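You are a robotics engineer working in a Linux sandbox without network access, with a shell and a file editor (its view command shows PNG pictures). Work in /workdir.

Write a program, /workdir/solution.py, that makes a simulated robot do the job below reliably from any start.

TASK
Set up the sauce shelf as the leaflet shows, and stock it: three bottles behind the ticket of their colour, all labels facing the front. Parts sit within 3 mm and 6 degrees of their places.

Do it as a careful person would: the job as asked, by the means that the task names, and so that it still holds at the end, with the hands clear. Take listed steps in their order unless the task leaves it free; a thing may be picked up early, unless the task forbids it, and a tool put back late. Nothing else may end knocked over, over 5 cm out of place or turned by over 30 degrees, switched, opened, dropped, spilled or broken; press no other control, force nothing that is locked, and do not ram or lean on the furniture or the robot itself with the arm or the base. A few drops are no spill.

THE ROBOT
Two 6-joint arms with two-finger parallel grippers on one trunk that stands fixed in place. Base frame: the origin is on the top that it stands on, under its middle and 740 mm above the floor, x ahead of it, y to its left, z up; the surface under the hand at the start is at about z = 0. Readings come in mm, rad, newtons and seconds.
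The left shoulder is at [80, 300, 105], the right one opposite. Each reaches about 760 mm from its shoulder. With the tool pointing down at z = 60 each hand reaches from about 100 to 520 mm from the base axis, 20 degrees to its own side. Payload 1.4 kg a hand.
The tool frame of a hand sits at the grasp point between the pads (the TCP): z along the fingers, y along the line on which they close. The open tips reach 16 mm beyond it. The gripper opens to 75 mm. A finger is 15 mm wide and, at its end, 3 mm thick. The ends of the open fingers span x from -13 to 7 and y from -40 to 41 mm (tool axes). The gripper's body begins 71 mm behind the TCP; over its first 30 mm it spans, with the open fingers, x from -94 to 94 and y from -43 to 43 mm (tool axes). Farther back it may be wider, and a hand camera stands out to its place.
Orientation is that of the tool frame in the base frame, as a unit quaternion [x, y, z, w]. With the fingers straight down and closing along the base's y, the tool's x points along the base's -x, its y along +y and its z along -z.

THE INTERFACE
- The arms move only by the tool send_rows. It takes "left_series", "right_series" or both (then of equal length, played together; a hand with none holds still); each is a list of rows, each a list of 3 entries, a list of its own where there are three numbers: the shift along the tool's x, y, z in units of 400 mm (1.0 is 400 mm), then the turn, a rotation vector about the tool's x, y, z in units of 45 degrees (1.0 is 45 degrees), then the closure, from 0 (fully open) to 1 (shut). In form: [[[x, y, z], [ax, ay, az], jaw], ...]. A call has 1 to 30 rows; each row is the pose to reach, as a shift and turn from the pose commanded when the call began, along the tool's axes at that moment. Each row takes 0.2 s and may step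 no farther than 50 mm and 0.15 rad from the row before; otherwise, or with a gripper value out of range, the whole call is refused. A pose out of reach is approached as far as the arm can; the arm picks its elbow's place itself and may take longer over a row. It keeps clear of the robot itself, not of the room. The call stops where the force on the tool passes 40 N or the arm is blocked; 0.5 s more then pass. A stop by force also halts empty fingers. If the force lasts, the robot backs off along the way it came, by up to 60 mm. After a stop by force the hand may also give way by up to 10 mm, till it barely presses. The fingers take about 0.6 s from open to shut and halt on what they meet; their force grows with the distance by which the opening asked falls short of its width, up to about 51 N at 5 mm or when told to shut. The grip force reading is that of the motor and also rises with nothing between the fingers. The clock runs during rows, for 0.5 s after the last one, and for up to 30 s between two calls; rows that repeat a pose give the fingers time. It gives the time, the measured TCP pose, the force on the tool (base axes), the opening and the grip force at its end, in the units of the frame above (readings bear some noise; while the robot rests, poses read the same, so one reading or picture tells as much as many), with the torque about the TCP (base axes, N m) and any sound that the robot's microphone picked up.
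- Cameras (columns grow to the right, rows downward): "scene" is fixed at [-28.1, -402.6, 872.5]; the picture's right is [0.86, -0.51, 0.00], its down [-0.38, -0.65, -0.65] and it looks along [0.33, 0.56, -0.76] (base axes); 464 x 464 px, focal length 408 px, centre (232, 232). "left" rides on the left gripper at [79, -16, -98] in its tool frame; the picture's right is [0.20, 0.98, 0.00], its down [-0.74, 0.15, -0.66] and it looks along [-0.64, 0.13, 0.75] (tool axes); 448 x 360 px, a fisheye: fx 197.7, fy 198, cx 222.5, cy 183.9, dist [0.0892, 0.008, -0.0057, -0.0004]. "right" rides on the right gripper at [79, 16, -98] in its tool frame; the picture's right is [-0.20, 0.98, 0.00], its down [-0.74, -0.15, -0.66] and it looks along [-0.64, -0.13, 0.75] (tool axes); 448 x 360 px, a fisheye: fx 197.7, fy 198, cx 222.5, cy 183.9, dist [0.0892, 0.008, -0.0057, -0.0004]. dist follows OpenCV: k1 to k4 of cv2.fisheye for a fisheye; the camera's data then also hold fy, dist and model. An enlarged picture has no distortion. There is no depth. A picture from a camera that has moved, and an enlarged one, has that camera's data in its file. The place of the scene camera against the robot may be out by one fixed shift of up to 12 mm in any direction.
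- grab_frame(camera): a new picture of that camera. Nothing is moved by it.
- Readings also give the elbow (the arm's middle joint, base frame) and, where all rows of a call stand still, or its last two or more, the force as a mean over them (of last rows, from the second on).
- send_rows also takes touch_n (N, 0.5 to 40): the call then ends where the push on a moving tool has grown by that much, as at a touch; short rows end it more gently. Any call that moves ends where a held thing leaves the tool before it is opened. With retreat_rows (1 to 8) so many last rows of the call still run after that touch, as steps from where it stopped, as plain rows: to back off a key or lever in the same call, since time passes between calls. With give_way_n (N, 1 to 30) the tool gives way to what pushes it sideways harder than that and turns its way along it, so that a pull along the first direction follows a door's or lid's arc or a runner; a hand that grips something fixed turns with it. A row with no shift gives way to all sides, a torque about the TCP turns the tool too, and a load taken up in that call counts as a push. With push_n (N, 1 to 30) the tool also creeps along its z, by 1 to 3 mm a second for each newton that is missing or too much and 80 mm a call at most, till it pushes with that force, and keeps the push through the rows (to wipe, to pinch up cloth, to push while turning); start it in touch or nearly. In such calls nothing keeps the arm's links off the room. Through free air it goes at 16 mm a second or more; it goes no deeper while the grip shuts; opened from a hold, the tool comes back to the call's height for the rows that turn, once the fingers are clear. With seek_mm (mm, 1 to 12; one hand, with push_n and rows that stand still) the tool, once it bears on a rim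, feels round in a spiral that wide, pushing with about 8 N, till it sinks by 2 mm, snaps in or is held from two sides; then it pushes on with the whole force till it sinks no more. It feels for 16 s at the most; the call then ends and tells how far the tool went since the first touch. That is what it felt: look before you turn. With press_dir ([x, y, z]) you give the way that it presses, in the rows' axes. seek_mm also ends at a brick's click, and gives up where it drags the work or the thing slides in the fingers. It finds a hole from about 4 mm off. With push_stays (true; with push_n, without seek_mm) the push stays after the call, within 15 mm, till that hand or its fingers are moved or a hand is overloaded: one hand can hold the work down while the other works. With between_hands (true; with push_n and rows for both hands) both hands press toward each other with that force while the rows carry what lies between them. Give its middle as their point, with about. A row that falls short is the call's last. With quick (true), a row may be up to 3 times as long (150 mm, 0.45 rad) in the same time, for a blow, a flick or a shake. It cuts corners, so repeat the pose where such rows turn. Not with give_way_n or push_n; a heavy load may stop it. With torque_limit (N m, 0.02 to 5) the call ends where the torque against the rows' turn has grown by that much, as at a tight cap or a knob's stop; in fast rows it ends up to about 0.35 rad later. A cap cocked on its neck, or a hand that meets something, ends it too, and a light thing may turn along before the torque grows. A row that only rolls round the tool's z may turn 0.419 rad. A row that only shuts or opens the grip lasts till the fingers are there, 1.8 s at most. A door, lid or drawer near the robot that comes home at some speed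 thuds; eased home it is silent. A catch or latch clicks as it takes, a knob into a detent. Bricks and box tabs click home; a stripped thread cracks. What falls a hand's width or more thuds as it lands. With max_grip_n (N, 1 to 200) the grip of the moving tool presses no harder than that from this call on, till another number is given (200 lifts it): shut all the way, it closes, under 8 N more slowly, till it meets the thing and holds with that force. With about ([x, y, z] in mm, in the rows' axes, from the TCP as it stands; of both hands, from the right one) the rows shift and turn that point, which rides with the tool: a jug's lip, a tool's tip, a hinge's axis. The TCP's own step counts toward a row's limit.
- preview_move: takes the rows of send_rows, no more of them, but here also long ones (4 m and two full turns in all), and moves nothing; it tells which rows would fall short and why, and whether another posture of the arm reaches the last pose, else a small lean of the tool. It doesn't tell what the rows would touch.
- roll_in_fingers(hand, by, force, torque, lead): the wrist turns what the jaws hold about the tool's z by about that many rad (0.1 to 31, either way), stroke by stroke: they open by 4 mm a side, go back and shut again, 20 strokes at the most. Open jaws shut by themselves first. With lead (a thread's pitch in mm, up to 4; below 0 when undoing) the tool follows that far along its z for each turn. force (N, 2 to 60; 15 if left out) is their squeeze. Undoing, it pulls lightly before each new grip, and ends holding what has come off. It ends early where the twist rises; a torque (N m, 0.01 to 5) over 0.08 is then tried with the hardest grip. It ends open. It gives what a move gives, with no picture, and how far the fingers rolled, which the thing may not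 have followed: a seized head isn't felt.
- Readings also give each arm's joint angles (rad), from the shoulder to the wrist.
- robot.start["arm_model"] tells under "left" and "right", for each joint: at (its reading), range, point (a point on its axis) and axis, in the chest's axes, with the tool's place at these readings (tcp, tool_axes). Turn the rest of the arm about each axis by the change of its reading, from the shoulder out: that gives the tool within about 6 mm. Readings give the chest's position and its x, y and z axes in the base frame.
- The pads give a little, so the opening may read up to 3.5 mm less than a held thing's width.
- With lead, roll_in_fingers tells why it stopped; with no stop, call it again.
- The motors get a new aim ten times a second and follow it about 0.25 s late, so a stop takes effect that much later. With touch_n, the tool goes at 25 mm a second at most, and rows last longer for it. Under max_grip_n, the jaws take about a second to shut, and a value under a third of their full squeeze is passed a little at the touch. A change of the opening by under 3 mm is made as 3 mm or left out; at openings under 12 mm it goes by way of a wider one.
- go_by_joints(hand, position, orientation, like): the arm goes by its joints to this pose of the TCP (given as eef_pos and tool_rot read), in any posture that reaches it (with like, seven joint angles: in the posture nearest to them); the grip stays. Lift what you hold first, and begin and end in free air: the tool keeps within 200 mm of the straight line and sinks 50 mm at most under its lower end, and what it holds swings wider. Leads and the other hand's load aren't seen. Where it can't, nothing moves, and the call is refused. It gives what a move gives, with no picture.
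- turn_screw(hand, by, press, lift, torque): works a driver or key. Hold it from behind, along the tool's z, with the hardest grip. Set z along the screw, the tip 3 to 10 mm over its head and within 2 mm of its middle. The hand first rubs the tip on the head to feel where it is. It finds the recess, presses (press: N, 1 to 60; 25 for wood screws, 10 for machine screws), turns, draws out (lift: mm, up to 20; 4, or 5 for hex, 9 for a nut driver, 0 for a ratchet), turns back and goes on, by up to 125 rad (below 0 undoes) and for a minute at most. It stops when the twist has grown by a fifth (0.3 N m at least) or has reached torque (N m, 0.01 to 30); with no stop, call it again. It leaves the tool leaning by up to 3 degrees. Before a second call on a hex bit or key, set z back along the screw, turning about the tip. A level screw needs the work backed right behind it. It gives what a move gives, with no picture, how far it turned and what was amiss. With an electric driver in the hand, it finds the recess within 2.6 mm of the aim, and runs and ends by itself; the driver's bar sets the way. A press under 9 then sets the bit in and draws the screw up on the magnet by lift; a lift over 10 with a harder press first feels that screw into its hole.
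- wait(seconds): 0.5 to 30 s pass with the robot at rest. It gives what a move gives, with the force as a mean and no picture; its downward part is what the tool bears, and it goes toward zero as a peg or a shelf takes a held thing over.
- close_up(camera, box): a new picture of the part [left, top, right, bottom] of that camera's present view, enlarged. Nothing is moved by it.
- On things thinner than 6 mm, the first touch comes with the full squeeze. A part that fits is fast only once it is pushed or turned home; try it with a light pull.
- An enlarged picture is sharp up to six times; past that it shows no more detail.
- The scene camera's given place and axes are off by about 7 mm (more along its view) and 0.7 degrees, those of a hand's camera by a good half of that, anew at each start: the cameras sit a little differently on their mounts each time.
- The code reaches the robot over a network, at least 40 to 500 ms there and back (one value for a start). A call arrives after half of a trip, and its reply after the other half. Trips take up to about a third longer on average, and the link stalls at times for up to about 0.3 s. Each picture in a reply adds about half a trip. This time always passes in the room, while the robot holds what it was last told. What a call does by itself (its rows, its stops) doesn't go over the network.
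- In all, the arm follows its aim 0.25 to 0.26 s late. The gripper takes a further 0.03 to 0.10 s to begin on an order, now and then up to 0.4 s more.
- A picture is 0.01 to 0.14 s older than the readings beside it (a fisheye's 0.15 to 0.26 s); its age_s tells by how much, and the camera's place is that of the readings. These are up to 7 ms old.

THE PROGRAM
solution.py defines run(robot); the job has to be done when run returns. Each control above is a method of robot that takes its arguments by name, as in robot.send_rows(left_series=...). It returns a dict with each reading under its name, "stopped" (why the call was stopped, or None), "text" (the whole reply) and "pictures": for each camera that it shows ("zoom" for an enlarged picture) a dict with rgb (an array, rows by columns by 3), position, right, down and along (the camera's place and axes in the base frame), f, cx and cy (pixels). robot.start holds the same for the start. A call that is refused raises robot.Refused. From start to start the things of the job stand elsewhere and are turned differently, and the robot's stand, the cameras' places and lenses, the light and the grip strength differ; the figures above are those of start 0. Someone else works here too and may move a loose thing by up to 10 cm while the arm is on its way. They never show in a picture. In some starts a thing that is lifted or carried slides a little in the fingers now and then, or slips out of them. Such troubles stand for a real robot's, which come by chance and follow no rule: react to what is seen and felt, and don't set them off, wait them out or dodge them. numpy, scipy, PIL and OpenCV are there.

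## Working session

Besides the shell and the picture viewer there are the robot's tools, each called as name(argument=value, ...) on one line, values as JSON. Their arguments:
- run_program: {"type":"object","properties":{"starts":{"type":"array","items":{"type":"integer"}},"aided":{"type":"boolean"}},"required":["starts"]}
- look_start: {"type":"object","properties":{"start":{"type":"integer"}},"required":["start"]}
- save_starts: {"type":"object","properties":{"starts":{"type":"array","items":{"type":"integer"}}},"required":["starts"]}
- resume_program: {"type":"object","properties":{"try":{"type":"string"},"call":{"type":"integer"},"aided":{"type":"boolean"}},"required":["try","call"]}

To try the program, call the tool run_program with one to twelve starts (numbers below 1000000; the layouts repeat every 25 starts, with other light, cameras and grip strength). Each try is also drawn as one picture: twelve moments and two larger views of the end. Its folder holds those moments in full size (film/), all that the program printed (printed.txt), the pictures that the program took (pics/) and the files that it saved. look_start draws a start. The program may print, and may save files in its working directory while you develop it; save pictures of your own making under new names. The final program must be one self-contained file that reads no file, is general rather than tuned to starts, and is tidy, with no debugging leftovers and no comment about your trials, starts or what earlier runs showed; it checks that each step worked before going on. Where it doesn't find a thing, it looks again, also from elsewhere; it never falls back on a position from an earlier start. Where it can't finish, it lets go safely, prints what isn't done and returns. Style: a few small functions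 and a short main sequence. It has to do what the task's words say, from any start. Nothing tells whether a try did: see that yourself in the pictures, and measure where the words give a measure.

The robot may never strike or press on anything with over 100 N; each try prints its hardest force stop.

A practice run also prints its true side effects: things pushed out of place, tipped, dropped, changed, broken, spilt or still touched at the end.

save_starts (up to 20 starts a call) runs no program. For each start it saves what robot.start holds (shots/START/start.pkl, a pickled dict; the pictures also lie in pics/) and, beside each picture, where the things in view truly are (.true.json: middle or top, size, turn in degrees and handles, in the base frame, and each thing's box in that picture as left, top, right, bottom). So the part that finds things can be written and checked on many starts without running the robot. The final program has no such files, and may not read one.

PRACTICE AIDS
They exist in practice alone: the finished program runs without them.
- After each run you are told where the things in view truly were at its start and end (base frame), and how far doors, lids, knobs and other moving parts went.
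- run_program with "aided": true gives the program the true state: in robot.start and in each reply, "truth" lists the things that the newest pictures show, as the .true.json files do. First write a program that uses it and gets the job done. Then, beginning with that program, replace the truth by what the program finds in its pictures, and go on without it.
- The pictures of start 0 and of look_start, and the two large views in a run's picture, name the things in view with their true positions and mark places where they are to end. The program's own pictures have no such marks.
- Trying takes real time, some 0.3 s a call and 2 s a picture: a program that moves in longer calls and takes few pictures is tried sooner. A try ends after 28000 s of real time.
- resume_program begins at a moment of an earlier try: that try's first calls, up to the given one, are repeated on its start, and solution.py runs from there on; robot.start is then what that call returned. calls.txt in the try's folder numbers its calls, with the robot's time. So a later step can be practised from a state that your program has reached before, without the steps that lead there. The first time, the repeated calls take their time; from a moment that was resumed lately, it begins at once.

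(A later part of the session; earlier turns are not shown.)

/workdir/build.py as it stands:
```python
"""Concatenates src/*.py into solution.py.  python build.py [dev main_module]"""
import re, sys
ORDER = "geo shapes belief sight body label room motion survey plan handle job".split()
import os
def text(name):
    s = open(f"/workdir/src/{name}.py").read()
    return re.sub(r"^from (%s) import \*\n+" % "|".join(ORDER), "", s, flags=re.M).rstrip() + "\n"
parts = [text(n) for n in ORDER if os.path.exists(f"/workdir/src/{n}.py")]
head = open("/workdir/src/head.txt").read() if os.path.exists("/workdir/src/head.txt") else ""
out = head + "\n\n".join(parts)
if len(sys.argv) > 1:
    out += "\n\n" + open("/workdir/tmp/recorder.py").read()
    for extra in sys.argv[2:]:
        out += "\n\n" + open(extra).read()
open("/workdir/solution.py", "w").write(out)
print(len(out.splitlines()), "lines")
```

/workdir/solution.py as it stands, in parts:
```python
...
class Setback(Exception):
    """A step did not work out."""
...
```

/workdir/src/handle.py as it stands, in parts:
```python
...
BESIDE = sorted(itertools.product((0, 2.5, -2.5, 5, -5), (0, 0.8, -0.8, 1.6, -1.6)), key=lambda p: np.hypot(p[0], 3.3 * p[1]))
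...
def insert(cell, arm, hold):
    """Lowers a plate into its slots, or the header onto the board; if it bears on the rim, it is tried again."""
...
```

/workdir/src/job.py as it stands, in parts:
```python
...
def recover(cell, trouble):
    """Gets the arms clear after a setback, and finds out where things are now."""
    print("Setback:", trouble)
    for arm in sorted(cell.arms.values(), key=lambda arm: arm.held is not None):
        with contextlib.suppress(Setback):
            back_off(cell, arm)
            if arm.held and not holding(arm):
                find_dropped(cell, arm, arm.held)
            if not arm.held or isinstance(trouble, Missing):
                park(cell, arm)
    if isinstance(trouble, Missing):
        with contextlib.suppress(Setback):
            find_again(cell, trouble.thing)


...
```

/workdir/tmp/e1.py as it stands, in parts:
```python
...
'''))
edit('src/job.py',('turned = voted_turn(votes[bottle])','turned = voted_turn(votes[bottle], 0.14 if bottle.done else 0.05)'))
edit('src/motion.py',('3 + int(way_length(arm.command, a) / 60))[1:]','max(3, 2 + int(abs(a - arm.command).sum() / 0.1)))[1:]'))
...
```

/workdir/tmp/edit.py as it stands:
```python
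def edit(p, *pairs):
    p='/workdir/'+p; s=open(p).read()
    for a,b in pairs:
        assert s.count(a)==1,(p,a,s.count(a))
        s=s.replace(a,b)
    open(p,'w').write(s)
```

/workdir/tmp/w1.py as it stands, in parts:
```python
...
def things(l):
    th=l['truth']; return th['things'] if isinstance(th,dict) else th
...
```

```bash
cd /workdir; cat src/handle.py
```

```text
from plan import *

CLOSING = spread((0.5, 2.0, 0.5), (2.0, 0.5, 2.0))
SLIDE = spread((5.0, 0.2, 5.0), (0.3, 4.0, 0.3))
SHOVED = np.diag(spread((6, 6, 0), (0, 0, 2.5)))
UNSEATED = np.diag(spread((0.5, 0.5, 4.0), (2.0, 2.0, 0.2)))
LEANING = np.diag(spread(0, (2.0, 0, 0)))
RUBBING = [(9 * np.sin(a), 2.5 * np.sin(4 * a)) for a in np.linspace(0, 2 * np.pi, 23)]
HOVER = 1.5
BESIDE = sorted(itertools.product((0, 2.5, -2.5, 5, -5), (0, 0.8, -0.8, 1.6, -1.6)), key=lambda p: np.hypot(p[0], 3.3 * p[1]))


class Missing(Setback):
    """A thing, or the block that it sits on, is not seen where it was."""

    def __init__(self, thing):
        while isinstance(thing.parent, Frame):
            thing = thing.parent
        super().__init__(f"the {thing.shape.name} is not where it was")
        self.thing = thing


def standing(mm, degrees):
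    return spread((mm, mm, 0.1), (0.05, 0.05, degrees))


def in_tool_axes(thing, sigma):
    """A doubt about a held thing that is given in the axes of the tool."""
    return adjoint(inv(thing.on_parent)) * sigma


def slack_of(thing):
    """How a thing may have shifted unseen."""
    if isinstance(thing.parent, Arm):
        return Slack(thing.part, in_tool_axes(thing, SLIDE))
    if is_round(thing.shape) or not thing.parent:
        return Slack(thing.part, SHOVED)
    return Slack(thing.part, LEANING if thing.shape is BOARD and thing.done else UNSEATED)


def glance(cell, arm, thing, picture=None):
    """Locates a thing in an enlarged picture; tells whether it was found."""
    picture = picture or cell.zoom(arm.side, corners_of(thing))
    found = cell.locate(picture, thing, slack=slack_of(thing), count=14)
    if found and is_round(thing.shape) and not thing.done:
        read_label(cell, picture, thing)
    return found


def firm_parts(cell, block):
    """The parts on a thing; of those on the deck, not the ones that may lean."""
    return [part for part in cell.parts_on(block) if block is not cell.deck or kind(part) not in ("board", "header")]


def view_block(cell, arm, block):
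    """Locates a thing with the parts on it in a whole picture."""
    return cell.locate(cell.snap(arm.side), block, firm_parts(cell, block), slack_of(block))


def look_at(cell, arm, thing):
    """Looks at a thing aslant from above; tells whether it is there, or None if that can't be seen."""
    point, across = middle_of(thing), thing.T[:3, 1]

    def liking(Q, rays):
        return abs(rays @ across) - rays[:, 2] + in_sight(cell, point, point - 200 * rays, thing)

    if not look_from(cell, arm, point, 240, liking):
        return None
    if thing.parent:
        view_block(cell, arm, thing.parent.parent or thing.parent)
    return glance(cell, arm, thing)


def moved(before, now, mm, degrees):
    off = untwist(inv(before) @ now)
    return norm(off[:3]) > mm or norm(off[3:]) > rad(degrees)


def holding(arm):
    """Whether the fingers stand as far apart as the grasp asks; on a cap they may rest on the shoulder at first."""
    width = arm.grasp.width
    return max(width - 4.5, 1.2) < arm.gap < width + (6.0 if width > 30 else 2.5)


def go_and_see(cell, thing, hold):
    """Takes the open hand to just outside a thing, and makes sure of where that is."""
    arm, planned = hold.arm, thing.T
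    arm.opening = opening_for(thing, hold.grasp, False)
    travel(cell, arm, arm.ik(planned @ hold.outside)[0])
    sure = isinstance(thing.parent, Arm) or thing.parent and view_block(cell, arm, thing.parent)
    if not glance(cell, arm, thing) and not sure:
        if not look_at(cell, arm, thing):
            raise Missing(thing)
        travel(cell, arm, arm.ik(planned @ hold.outside)[0])
    if moved(planned, thing.T, 14, 12):
        raise Setback(f"the {thing.shape.name} has moved")


def close_on(cell, thing, hold):
    arm, tool = hold.arm, thing.T @ hold.grasp.tool
    glide(cell, arm, thing.T @ hold.outside, tool, mm=10.0)
    settle(cell, arm, tool, within=2.0, tries=2)
    arm.grasp = hold.grasp
    grip(cell, arm, 0)
    if not holding(arm):
        grip(cell, arm, opening_for(thing, hold.grasp, False))
        glide(cell, arm, thing.T @ hold.outside)
        raise Setback(f"the fingers did not close well on the {thing.shape.name}")


def pick_up(cell, thing, hold):
    """Takes hold of a thing; returns where it was."""
    go_and_see(cell, thing, hold)
    close_on(cell, thing, hold)
    arm, start = hold.arm, thing.T
    if not isinstance(thing.parent, Arm):
        thing.home = place_of(thing)
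    arm.held = thing
    thing.move_onto(arm)
    # The pads centre the thing between them and lay it flat.
    thing.doubt(in_tool_axes(thing, CLOSING))
    centred = twist(untwist(thing.local @ hold.grasp.tool) * [1, 0, 1, 0, 1, 0]) @ inv(hold.grasp.tool)
    cell.belief.pin(arm, thing, centred, (adjoint(centred) / spread(0.4, 0.5)[:, None])[1::2])
    return start


def lift_out(cell, arm, start, hold):
    """Draws the load out of its place; if it jams, it is set back."""
    thing = arm.held
    steps = start @ hold.way[::-1] @ inv(thing.on_parent)
    for T in steps[1:-1]:
        glide(cell, arm, T, mm=7.0)
        if T[2, 3] - arm.T[2, 3] > 5:
            nudge(cell, arm, T)
        if T[2, 3] - arm.T[2, 3] > 5:
            glide(cell, arm, steps[0], mm=7.0)
            let_go(cell, hold)
            raise Setback(f"the {thing.shape.name} jams")
    glide(cell, arm, steps[-1])


def tool_for(arm, hold, height, beside=(0, 0)):
    """The tool's pose that has its load so high over its place, leaning as on its way."""
    foot = pose(feet_of(arm.held).mean(0))
    steps = inv(foot) @ hold.way[::-1] @ foot
    lean = np.interp(height, steps[:, 2, 3], np.arcsin(steps[:, 2, 1]))
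    return pose_of(hold.place) @ foot @ pose((*beside, height), turn(0, lean)) @ inv(foot) @ inv(arm.held.on_parent)


def feet_off(thing, place):
    """How far the thing's feet are from where they belong, in the axes of the place."""
    return carry(inv(pose_of(place)) @ thing.T, feet_of(thing)) - feet_of(thing)


def look_at_feet(cell, hold, watcher=None):
    """Locates the load, and beside it what it goes onto, in a picture from its own hand and one from the watching hand."""
    arm, thing, parent, feet = hold.arm, hold.arm.held, hold.place.parent, feet_of(hold.arm.held)
    around = feet.mean(0) + [(x, y, z) for x in (-55, 55) for y in (-35, 35) for z in (0, -15)]
    points = np.vstack([feet, feet + (0, 0, 118 if is_round(thing.shape) else 45), around])
    points = np.vstack([carry(T, points) for T in (thing.T, pose_of(hold.place))])
    views = [(cell.zoom(arm.side, points), slack_of(parent) if parent.parent else None)]
    glance(cell, arm, thing, views[0][0])
    if watcher:
        watcher.doubt(0.3)
        views.insert(0, (cell.zoom(watcher.side, points), None))
        cell.locate(views[0][0], thing, count=14)
    for picture, slack in views:
        if thing.shape is HEADER:
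            picture.mask(corners_of(thing), 1.0)
        cell.locate(picture, parent, firm_parts(cell, parent), slack, count=12)


def watch(cell, arm, hold, slant):
    """Takes the free arm to where its camera sees the face of the other's load at this slant; tells whether it does."""
    thing, block = hold.arm.held, hold.place.parent.parent or hold.place.parent
    point, axes = at(thing.T, 3 * UP), thing.T[:3, :2]

    def liking(Q, rays):
        return 4 * abs(rays @ axes) @ (np.sin(slant), np.cos(slant)) + 2 * in_sight(cell, point, point - 200 * rays, thing)

    return look_from(cell, arm, point, 220, liking) and cell.locate(cell.snap(arm.side), block, cell.parts_on(block), arm.slack)


def urge(cell, arm, poses):
    """Shifts the command as these poses go; the soft joints turn what is left of it into a light push."""
    Q = arm.ik(np.array(poses))[0]
    play(cell, arm, arm.command + Q[1:] - Q[0])


def lower(cell, arm, hold, start, end):
    urge(cell, arm, [tool_for(arm, hold, height) for height in np.linspace(start, end, 3 + int(abs(start - end) / 3))])


def sinks_in(cell, arm, hold, depth):
    """Presses a load lightly on its place, and rubs it to and fro if it bears on the rim; tells whether it has entered."""
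    lower(cell, arm, hold, feet_off(arm.held, hold.place)[:, 2].max(), depth - 9)
    if feet_off(arm.held, hold.place)[:, 2].max() > depth - 4.5:
        urge(cell, arm, [tool_for(arm, hold, depth, beside) for beside in RUBBING])
    return feet_off(arm.held, hold.place)[:, 2].max() < depth - 4.5


def bottoms_out(cell, arm, hold):
    """Tells whether the header bears on its place; if it has gone down beside the board, it gives to a light push."""
    lower(cell, arm, hold, -2.0, -12.0)
    below = tool_for(arm, hold, 0)[2, 3] - arm.T[2, 3]
    lower(cell, arm, hold, -12.0, -2.0)
    return below < 6.5


def insert(cell, arm, hold):
    """Lowers a plate into its slots, or the header onto the board; if it bears on the rim, it is tried again."""
    thing, depth, trim, watcher = arm.held, depth_at(arm.held, hold.place), 0.0, None
    hover, top = depth + 2.5, depth + min(14, hold.way[0, 2, 3] - depth + 2)
    clear = [step for step in hold.way if at(step, feet_of(thing).mean(0))[2] > feet_of(thing)[0, 2] + depth]
    glide(cell, arm, *pose_of(hold.place) @ np.array(clear) @ inv(thing.on_parent), mm=10.0)
    for attempt, beside in enumerate(BESIDE[:1] * 4 + BESIDE):
        if attempt % 4 == 2 * (thing.shape is not HEADER):
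            arm.doubt(0.7)
            for slant in (rad(60), 0):
                watcher = cell.other(arm) if watch(cell, cell.other(arm), hold, slant) else None
                look_at_feet(cell, hold, watcher)
        for again in range(3):
            trim = swoop(cell, arm, tool_for(arm, hold, top, beside), tool_for(arm, hold, hover, beside), trim)
            if not again and (attempt < 5 or attempt % 4 == 0):
                look_at_feet(cell, hold, watcher)
            if (abs(feet_off(thing, hold.place) - (*beside, hover)) < (1.2, 0.6, 2.2)).all():
                break
        if sinks_in(cell, arm, hold, depth):
            lower(cell, arm, hold, depth - 9, -2.0)
            borne = thing.shape is not HEADER or bottoms_out(cell, arm, hold)
            look_at_feet(cell, hold, watcher)
            if borne and (abs(feet_off(thing, hold.place)) < (4, 3, 0.45 * depth)).all():
                return park(cell, cell.other(arm))
            glide(cell, arm, *(tool_for(arm, hold, height) for height in (depth - 7, hover + 4)), mm=7.0)
    raise Setback(f"the {thing.shape.name} did not go in")


def enter_lane(cell, arm, hold):
    """Takes a bottle down past the rims of its lane; if it lands on one, it is raised and aimed farther back."""
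    thing = arm.held
    for back in (0, 1.5, 3, 4.5):
        over, low = pose_of(hold.place) @ pose((0, back, 0)) @ hold.way[1:3] @ inv(thing.on_parent)
        glide(cell, arm, over, mm=10.0)
        settle(cell, arm, over, carry(thing.on_parent, feet_of(thing)), within=1.5)
        glide(cell, arm, over @ twist(0.6 * untwist(inv(over) @ low)), mm=8.0)
        if feet_off(thing, hold.place)[:, 2].mean() < 35.5:
            return glide(cell, arm, *pose_of(hold.place) @ hold.way[2:-1] @ inv(thing.on_parent), mm=10.0)
        look_at_feet(cell, hold)
    raise Setback(f"the {thing.shape.name} did not get into its lane")


def run_up(cell, arm, hold):
    """A step of the tool from which a swoop takes a bottle nearly straight down, so that it spares its neighbours."""
    tool, axis = tool_for(arm, hold, 0), carry(arm.held.on_parent, [0 * UP, 84 * UP])
    q, backs = arm.ik(tool)[0], cell.rng.choice((-1, 1), (4000, 6)) * cell.rng.uniform(1, 2.5, (4000, 6)) * (DRAG + 0.004)
    moves = (carry(arm.fk(q + backs), axis) - carry(tool, axis)) @ pose_of(hold.place)[:3, :3]
    back = backs[norm((moves - 5 * UP) * (0.5, 1.0, 0.4)).max(1).argmin()]
    return inv(tool) @ arm.fk(q + back + np.sign(back) * DRAG)


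def aim(cell, arm, hold, look):
    """Brings a bottle in its lane to just over its place; the first swoops end higher and only serve to learn."""
    trim, back = 0.0, run_up(cell, arm, hold)
    for x, y, z in [(0, hold.way[-2, 1, 3], 4), (0, 0, 4)][not look:] + [(0, 0, HOVER)] * 3:
        tool = tool_for(arm, hold, z, (x, y))
        trim = swoop(cell, arm, tool @ back, tool, trim)
        if z == HOVER and (abs(feet_off(arm.held, hold.place).mean(0) - (x, y, z)) < (0.8, 0.8, 2)).all():
            return
        if z > HOVER and look:
            look_at_feet(cell, hold)


def stand(cell, arm, hold):
    """Lowers a bottle until it stands on the bench, or into its lane, a little clear of what is behind it."""
    thing = arm.held
    if hold.place.parent:
        hold = hold._replace(place=Place(cell.deck, pose((0, -2, 0)) @ hold.place.local))
        enter_lane(cell, arm, hold)
        aim(cell, arm, hold, look=True)
    else:
        glide(cell, arm, tool_for(arm, hold, 14), mm=10.0)
        lower(cell, arm, hold, min(feet_off(thing, hold.place)[:, 2].mean(), 15), -7.0)
    if feet_off(thing, hold.place)[:, 2].mean() > 9:
        raise Setback(f"the {thing.shape.name} did not come down")


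def bring_over(cell, hold):
    """Carries the load to where its way into a place starts, and looks at it there."""
    arm, thing, parent = hold.arm, hold.arm.held, hold.place.parent
    planned, before = pose_of(hold.place), thing.on_parent
    travel(cell, arm, arm.ik(planned @ hold.way[0] @ inv(before))[0])
    if parent and not view_block(cell, arm, parent):
        block = parent.parent or parent
        if view_block(cell, arm, block) is False and not thing.setbacks and not cell.locate(cell.snap("scene"), block):
            raise Missing(block)
    glance(cell, arm, thing)
    if not holding(arm) or moved(before, thing.on_parent, 14, 10) or moved(planned, pose_of(hold.place), 14, 6):
        raise Setback(f"the {thing.shape.name} or its place has shifted")


def open_and_leave(cell, thing, hold):
    arm = hold.arm
    outside = arm.T @ inv(hold.grasp.tool) @ hold.outside
    arm.held = None
    if not (is_round(thing.shape) and hold.place.parent):
        play(cell, arm, [arm.read])
    grip(cell, arm, opening_for(thing, hold.grasp, True))
    glide(cell, arm, outside, mm=10.0)


def let_go(cell, hold):
    """Leaves the load in its place and looks at how it sits."""
    arm, thing, place = hold.arm, hold.arm.held, hold.place
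    if is_round(thing.shape):
        local = inv(place.parent.T) @ thing.T if place.parent else thing.T
        thing.put(place.parent, flat(*local[:2, 3], yaw_of(local), place.local[2, 3]), standing(1.5, 1.5))
        thing.gauged = False
    else:
        thing.put(*place, spread((0.5, 0.5, 0.3), (2.0, 0.2, 0.3)))
    open_and_leave(cell, thing, hold)
    if place.parent:
        cell.locate(cell.snap(arm.side), place.parent)
    thing.checked = glance(cell, arm, thing) and kind(thing) not in ("board", "header")


def put_down(cell, hold):
    """Sets the load in its place."""
    bring_over(cell, hold)
    (stand if is_round(hold.arm.held.shape) else insert)(cell, hold.arm, hold)
    let_go(cell, hold)


def shift(cell, bottle, place):
    """Lifts a bottle just clear of the deck, and moves it by as much as it was measured to be off its place.

    If an earlier shift has left it far off, it is moved farther."""
    short = (place.local - bottle.on_parent)[:3, 3]
    step = inv(bottle.on_parent) @ pose(short * ramp(norm(short), 1.8, 5.0) * (bottle.shifts > 1)) @ place.local
    ways = [(merit, np.array([*way_of(bottle, [top, (0, 9, 0)]), step, np.eye(4)]))
            for merit, top in ((1.0, (0, 10, 0)), (0.3, (-39, 66, 12)), (0.3, (-39, 66, -12)))]
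    hold = easy_hold(cell, bottle, ways, 0.1 * bottle.shifts)
    park(cell, cell.other(hold.arm))
    pick_up(cell, bottle, hold)
    hold = hold._replace(place=Place(place.parent, bottle.home.local @ step))
    with contextlib.suppress(Setback):
        aim(cell, hold.arm, hold, look=False)
    let_go(cell, hold)


def move(cell, thing, legs):
    """Carries out the first of the legs; if it ends in the air, the other hand takes the thing over."""
    pick, put = legs[0]
    park(cell, cell.other(pick.arm))
    if not pick.arm.held:
        lift_out(cell, pick.arm, pick_up(cell, thing, pick), pick)
    if len(legs) > 1 and kind(thing) not in ("bottle", "ticket"):
        bring_over(cell, put)
        pick_up(cell, thing, legs[1].pick)
        open_and_leave(cell, thing, put)
        park(cell, put.arm)
    else:
        put_down(cell, put)
```

```bash
cd /workdir; grep -n "def find_again" -A32 src/survey.py; grep -n "def park" -A14 src/motion.py; grep -n "def doubt" -A10 src/body.py src/belief.py; sed -n 1,22p src/geo.py; grep -n "def locate" -A42 src/body.py src/sight.py | cut -c1-170 | head -80
```

```text
237:def find_again(cell, thing):
238-    """Looks round where a thing stood on the bench and is no more."""
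239-    was, pictures = thing.T, []
240-    overlook(cell, pictures, was[:2, 3] + [(0, 0), (40, 70), (40, -70)])
241-    if is_round(thing.shape):
242-        cell.remove(thing)
243-        return find_bottles(cell, pictures, was[:2, 3], 180)
244-    try:
245-        find_block(cell, pictures, thing, [0.0], on_bench(8, 3), was[:2, 3], 160, yaw_of(was) + rad(np.arange(-45, 46, 3)))
246-    except Setback:
247-        thing.put(None, was, on_bench(4, 2))
248-        raise
249-
250-
251-def map_clutter(cell, pictures):
252-    """Marks what else stands on the bench, in place of the cover over all that was unseen."""
253-    xs, ys = np.arange(90, 700, 15.0), np.arange(-600, 780, 15.0)
254-    points, views, bare = np.array(list(itertools.product(xs, ys, [0.0]))), 0.0, 0.0
255-    for picture in pictures:
256-        eye, uv = picture.T[:3, 3], picture.see(points)
257-        seen = picture.shows(uv) * ramp(eye[2] / norm(eye - points), 0.35, 0.9)
258-        for thing in cell.things:
259-            seen[seen > 0] *= ~behind(points[seen > 0], eye, thing.T, thing.shape.boxes, 8.0)
260-        r, g, b = np.moveaxis(np.log(sample(picture.balanced(), uv) + 0.02), -1, 0)
261-        views, bare = views + seen, bare + seen * (abs(r - g + 0.28) < 0.2) * (abs(b - g + 0.195) < 0.155)
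262-    clutter = np.where(views > 0.5, (bare < 0.45 * views) & ~taken_by(cell, 22)(points), ~taken_by(cell, 90)(points))
263-    clutter = cv2.morphologyEx(np.uint8(clutter.reshape(len(xs), -1)), cv2.MORPH_OPEN, np.ones((3, 3)))
264-    runs = [(x, np.flatnonzero(np.diff(np.r_[0, row, 0])).reshape(-1, 2)) for x, row in zip(xs, clutter)]
265-    cell.bounds["unseen"] = fixed(box((800, 0, 0), (810, 10, 10)),
266-                                  *(box((x - 10, ys[a] - 10, 0), (x + 10, ys[b - 1] + 10, 110)) for x, ends in runs for a, b in ends))
267-
268-
269-def survey(cell):
136:def park(cell, arm):
137-    if abs(arm.read - PARKED[arm.side]).max() > 0.06:
138-        travel(cell, arm, PARKED[arm.side] + arm.error)
139-
140-
141-def rise(cell, arm):
142-    """Takes the arm from where it starts up and back, before anything is known of the bench."""
143-    pan, start = arm.read[0], fk(arm.side, arm.read)[:3, 3]
144-    jump(cell, arm, ik(arm.side, pose(start + [0, 0, 45], tool_axes(pan, 0.15)))[0])
145-    glide(cell, arm, pose(start + [0, 0, 145], tool_axes(pan, 0.65)), mm=30)
146-    follow(cell, arm, [np.r_[pan, PARKED[arm.side][1:]]])
147-
148-
149-def viewpoints(cell, arm, point, distance, liking):
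150-    """Free joint positions from which the hand's camera sees a point, the best first, and their scores."""
src/body.py:69:    def doubt(self, share):
src/body.py-70-        self.belief.fade(self.play, 1.0, share * self.slack.root)
src/body.py-71-
src/body.py-72-    @property
src/body.py-73-    def error(self):
src/body.py-74-        return self.belief.x[self.offset] + self.belief.x[self.play]
src/body.py-75-
src/body.py-76-    @property
src/body.py-77-    def q(self):
src/body.py-78-        return self.read + self.error
src/body.py-79-
--
src/belief.py:69:    def doubt(self, sigma):
src/belief.py-70-        self.belief.fade(self.part, 1.0, sigma)
src/belief.py-71-
src/belief.py-72-    def move_onto(self, parent):
src/belief.py-73-        """Lets it ride on another frame from now on."""
src/belief.py-74-        change = np.eye(len(self.belief.x))
src/belief.py-75-        local, change[self.part] = self.belief.between(parent, self)
src/belief.py-76-        self.parent, self.local = parent, local
src/belief.py-77-        self.belief.x[self.part], self.belief.P = 0, change @ self.belief.P @ change.T
src/belief.py-78-
src/belief.py-79-    @property
import contextlib
import copy
import itertools
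from collections import namedtuple

import cv2
import numpy as np
from scipy.sparse import csr_matrix
from scipy.sparse.csgraph import dijkstra
from scipy.spatial.transform import Rotation

rad = np.radians


def turn(axis, angle):
    """Rotation matrices about base axis 0, 1 or 2; the angle may be an array."""
    angle = np.asarray(angle, float)
    out = np.zeros(angle.shape + (3, 3))
    i, j = (axis + 1) % 3, (axis + 2) % 3
    out[..., axis, axis] = 1
    out[..., i, i] = out[..., j, j] = np.cos(angle)
    out[..., j, i] = np.sin(angle)
src/body.py:192:    def locate(self, picture, thing, along=(), slack=None, share=0.6, count=20):
src/body.py-193-        """Refines the belief by a thing's edges in a new picture; tells whether they fit, or None if too few show to say.
src/body.py-194-
src/body.py-195-        With slack, a part of the belief and a root of a covariance, that part may have shifted unseen."""
src/body.py-196-        match = self.match(picture, thing, along)
src/body.py-197-        if slack:
src/body.py-198-            shifted = self.match(picture, thing, along, slack)
src/body.py-199-            if shifted.count >= count and shifted.share - match.share > max(0.03, 2.5 / shifted.count):
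src/body.py-200-                match = shifted
src/body.py-201-        if match.count < count or match.share < share - 0.1 * ramp(match.count, 100, 300):
src/body.py-202-            return False if match.count > 2.5 * count else None
src/body.py-203-        if slack:
src/body.py-204-            surprise = self.belief.surprise(picture.camera, thing, *match[:3])
src/body.py-205-            self.belief.fade(slack.part, 1.0, slack.root * (1.0 if surprise > 10 else 0.1))
src/body.py-206-        self.belief.update(picture.camera, thing, match.C, match.H, match.b)
src/body.py-207-        picture.T = picture.camera.T
src/body.py-208-        return True
```

```bash
cd /workdir; cp -r src old/src_ctx16a; python - <<'E'
import sys; sys.path.insert(0,'tmp')
from edit import edit
edit('src/handle.py',
('''def standing(mm, degrees):''','''class Misfit(Setback):
    """A load will not go into its place."""


def standing(mm, degrees):'''),
('enumerate(BESIDE[:1] * 4 + BESIDE):','enumerate(BESIDE[:1] * 4 + BESIDE[:13 + 6 * thing.setbacks]):'),
('raise Setback(f"the {thing.shape.name} did not go in")','raise Misfit(f"the {thing.shape.name} did not go in")'))
edit('src/job.py',
('if not arm.held or isinstance(trouble, Missing):','if not arm.held or isinstance(trouble, (Missing, Misfit)):'))
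E
cat > src/head.txt <<'E'
"""Sets up the sauce shelf as its leaflet shows, and stocks it.

The deck gets its four dividers, the back board with the header, the fence and the three tickets; then the lanes are
filled from the back, mild (green) on the left, medium (yellow) in the middle and hot (black) on the right, with the
labels to the front.

The arms' readings are some millimetres and degrees off, so one belief holds the errors of the arms and the cameras
together with the poses of all things. It is refined by matching the edges of known shapes in the pictures.

The file runs from geometry over seeing, moving and planning to the handling of one thing, and ends with the job.
Lengths are in mm and angles in rad; poses are 4 x 4 matrices.
"""
E
python build.py; python -c "import ast;ast.parse(open('solution.py').read())"; python -m pyflakes solution.py 2>&1 | head; grep -n "#" solution.py | cut -c1-170; grep -n "print(" solution.py; grep -n -i "open(\|pickle\|truth\|say(" solution.py; awk 'length>135' solution.py | wc -l; cd tmp; (timeout 400 python mock.py 5 2>&1 | tail -3 | cut -c1-900) & (timeout 400 python mock.py 22 2>&1 | tail -3 | cut -c1-900); wait
```

```text
2586 lines
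python3.13: No module named pyflakes
173:# A shape has boxes (middle, half size, corner radius) that fill it, samples of its edges
174:# (point, direction, two face normals, kind) and spots (point, colour, weight) of known colour.
616:    # Glare moves edges toward their dark side, and rounded corners move them inward.
734:        # The readings are about right for the TCP straight ahead, whatever the wrist's errors.
992:# For each sphere of an arm: the room that it needs, and how much any further room counts.
1590:# A place is a pose on a parent (None is the bench). Grasps are poses of the tool on a thing, each with
1591:# the width between the pads and the poses that the tool can back off to. A way is a list of poses
1592:# that lead into a place, in its axes. A hold is a grasp at one place, and a leg joins two holds.
1700:        # Tabs that are nearly out of their slots have room to lean.
1989:    # The pads centre the thing between them and lay it flat.
2341:        for thing in loads_of(cell):  # Its slide may have been misjudged, so that is measured anew.
901:def label_print(name):
943:    seen, printed, scores = relief(colours, weight), relief(label_print(bottle.shape.name), np.ones(weight.shape)), []
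2374:    print("Setback:", trouble)
2571:    print("Not in place: " + ", ".join(left) if left else "The shelf is set up and stocked.")
2585:        print("Given up:", trouble)
3
Setback: the left arm stopped short (held back)
The shelf is set up and stocked.
22 D.99Ll10x0.99 D.99Ll10x0.99 D.99Ll10x0.99 D.99Ll10x0.99 B.55Ll50x0z120>Rl70x58z95.68 B.00Rl70x58z95.68 H.86Ll10x31>Rl80x-61.66 H.00Rl80x-61.66 H.00Rl80x-61.66 F.99Ll20x0.99 T.96Ll-0x0.70 T.99Ll20x0.59 T.94Ll-10x0.53 B.82Ll-0.60 B.82Ll-0.60 B.98Ll30>Ll-0.60 B.82Ll-0.60 s[-0.4  0.3] s[-0.   0.1] s[-0.7  0.2] B.95Rl40>Ll30.96 B.88Ll20.98 B.89Ll20.62 B.93Ll45>Ll30.98 B.89Ll30.98 s[-0.1 -0.5] s[-0.  -0.7] s[ 0.3 -0.1] s[0.2 0.6] s[ 0.1 -0.3] s[-0.2  0.2] s[-1.3 -1. ] s[-1.2  0.7] s[-1.5 -0.4] B.95Ll40>Ll20.59 B.89Ll20.59 B.85Rl40>Ll30.59 B.98Ll30.59 B.93Ll45>Ll20.59 B.89Ll20.59 s[-0.   0.4] s[-0.3 -0.1] s[-0.2  0.1] s[-0.5  0.6] s[-0.  -0.6] s[ 0.6 -0.2] s[-0.3  0.4] s[-0.4  0.1] s[-1.6  0.6] calls 639 rows 5630 pics 341 [38.36  0.13] 106s
The shelf is set up and stocked.
5 D.99Ll20x0.99 D.99Ll10x0.99 D.99Ll10x0.99 D.96Ll-0x0.92 B.72Ll10x29z95.73 H.81Ll-10x31>Rl80x-61.66 H.00Rl80x-61.66 F.99Ll10x0.78 T.99Ll20x0.57 T.96Ll-0x0.53 T.99Rl20x0>Ll-0x-7.53 T.87Ll-0x-7.53 B.98Rl30>Ll-0.29 B.82Ll-0.29 B.97Rl35>Ll-0.25 B.82Ll-0.25 B.97Rl35>Ll-0.18 B.82Ll-0.18 s[-0.  -0.1] s[-0.7  0. ] s[0.2 0.3] B.87Ll30.98 B.88Rl60.72 B.98Rl30>Ll20.79 B.98Ll30.98 s[-0.6  0.5] s[0.4 0.4] s[0.4 0.6] s[-0.   0.1] s[-0.5 -1.3] s[-0.6 -0.2] s[-0.5 -0.3] s[-0.7  0.8] s[-0.3  0.1] B.88Rl60.49 B.95Rl40>Ll30.59 B.89Ll30.59 B.93Rl45>Ll30.58 B.89Ll30.58 s[ 0.3 -0.1] s[ 0.1 -0.1] s[-0.4  0.1] s[0.1 0.1] s[-0.  -0.2] s[-0.3 -0.2] s[-0.7  0.3] s[-1.   0.4] s[-0.8 -0.4] calls 648 rows 5756 pics 345 [39.7   0.14] 141s
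```

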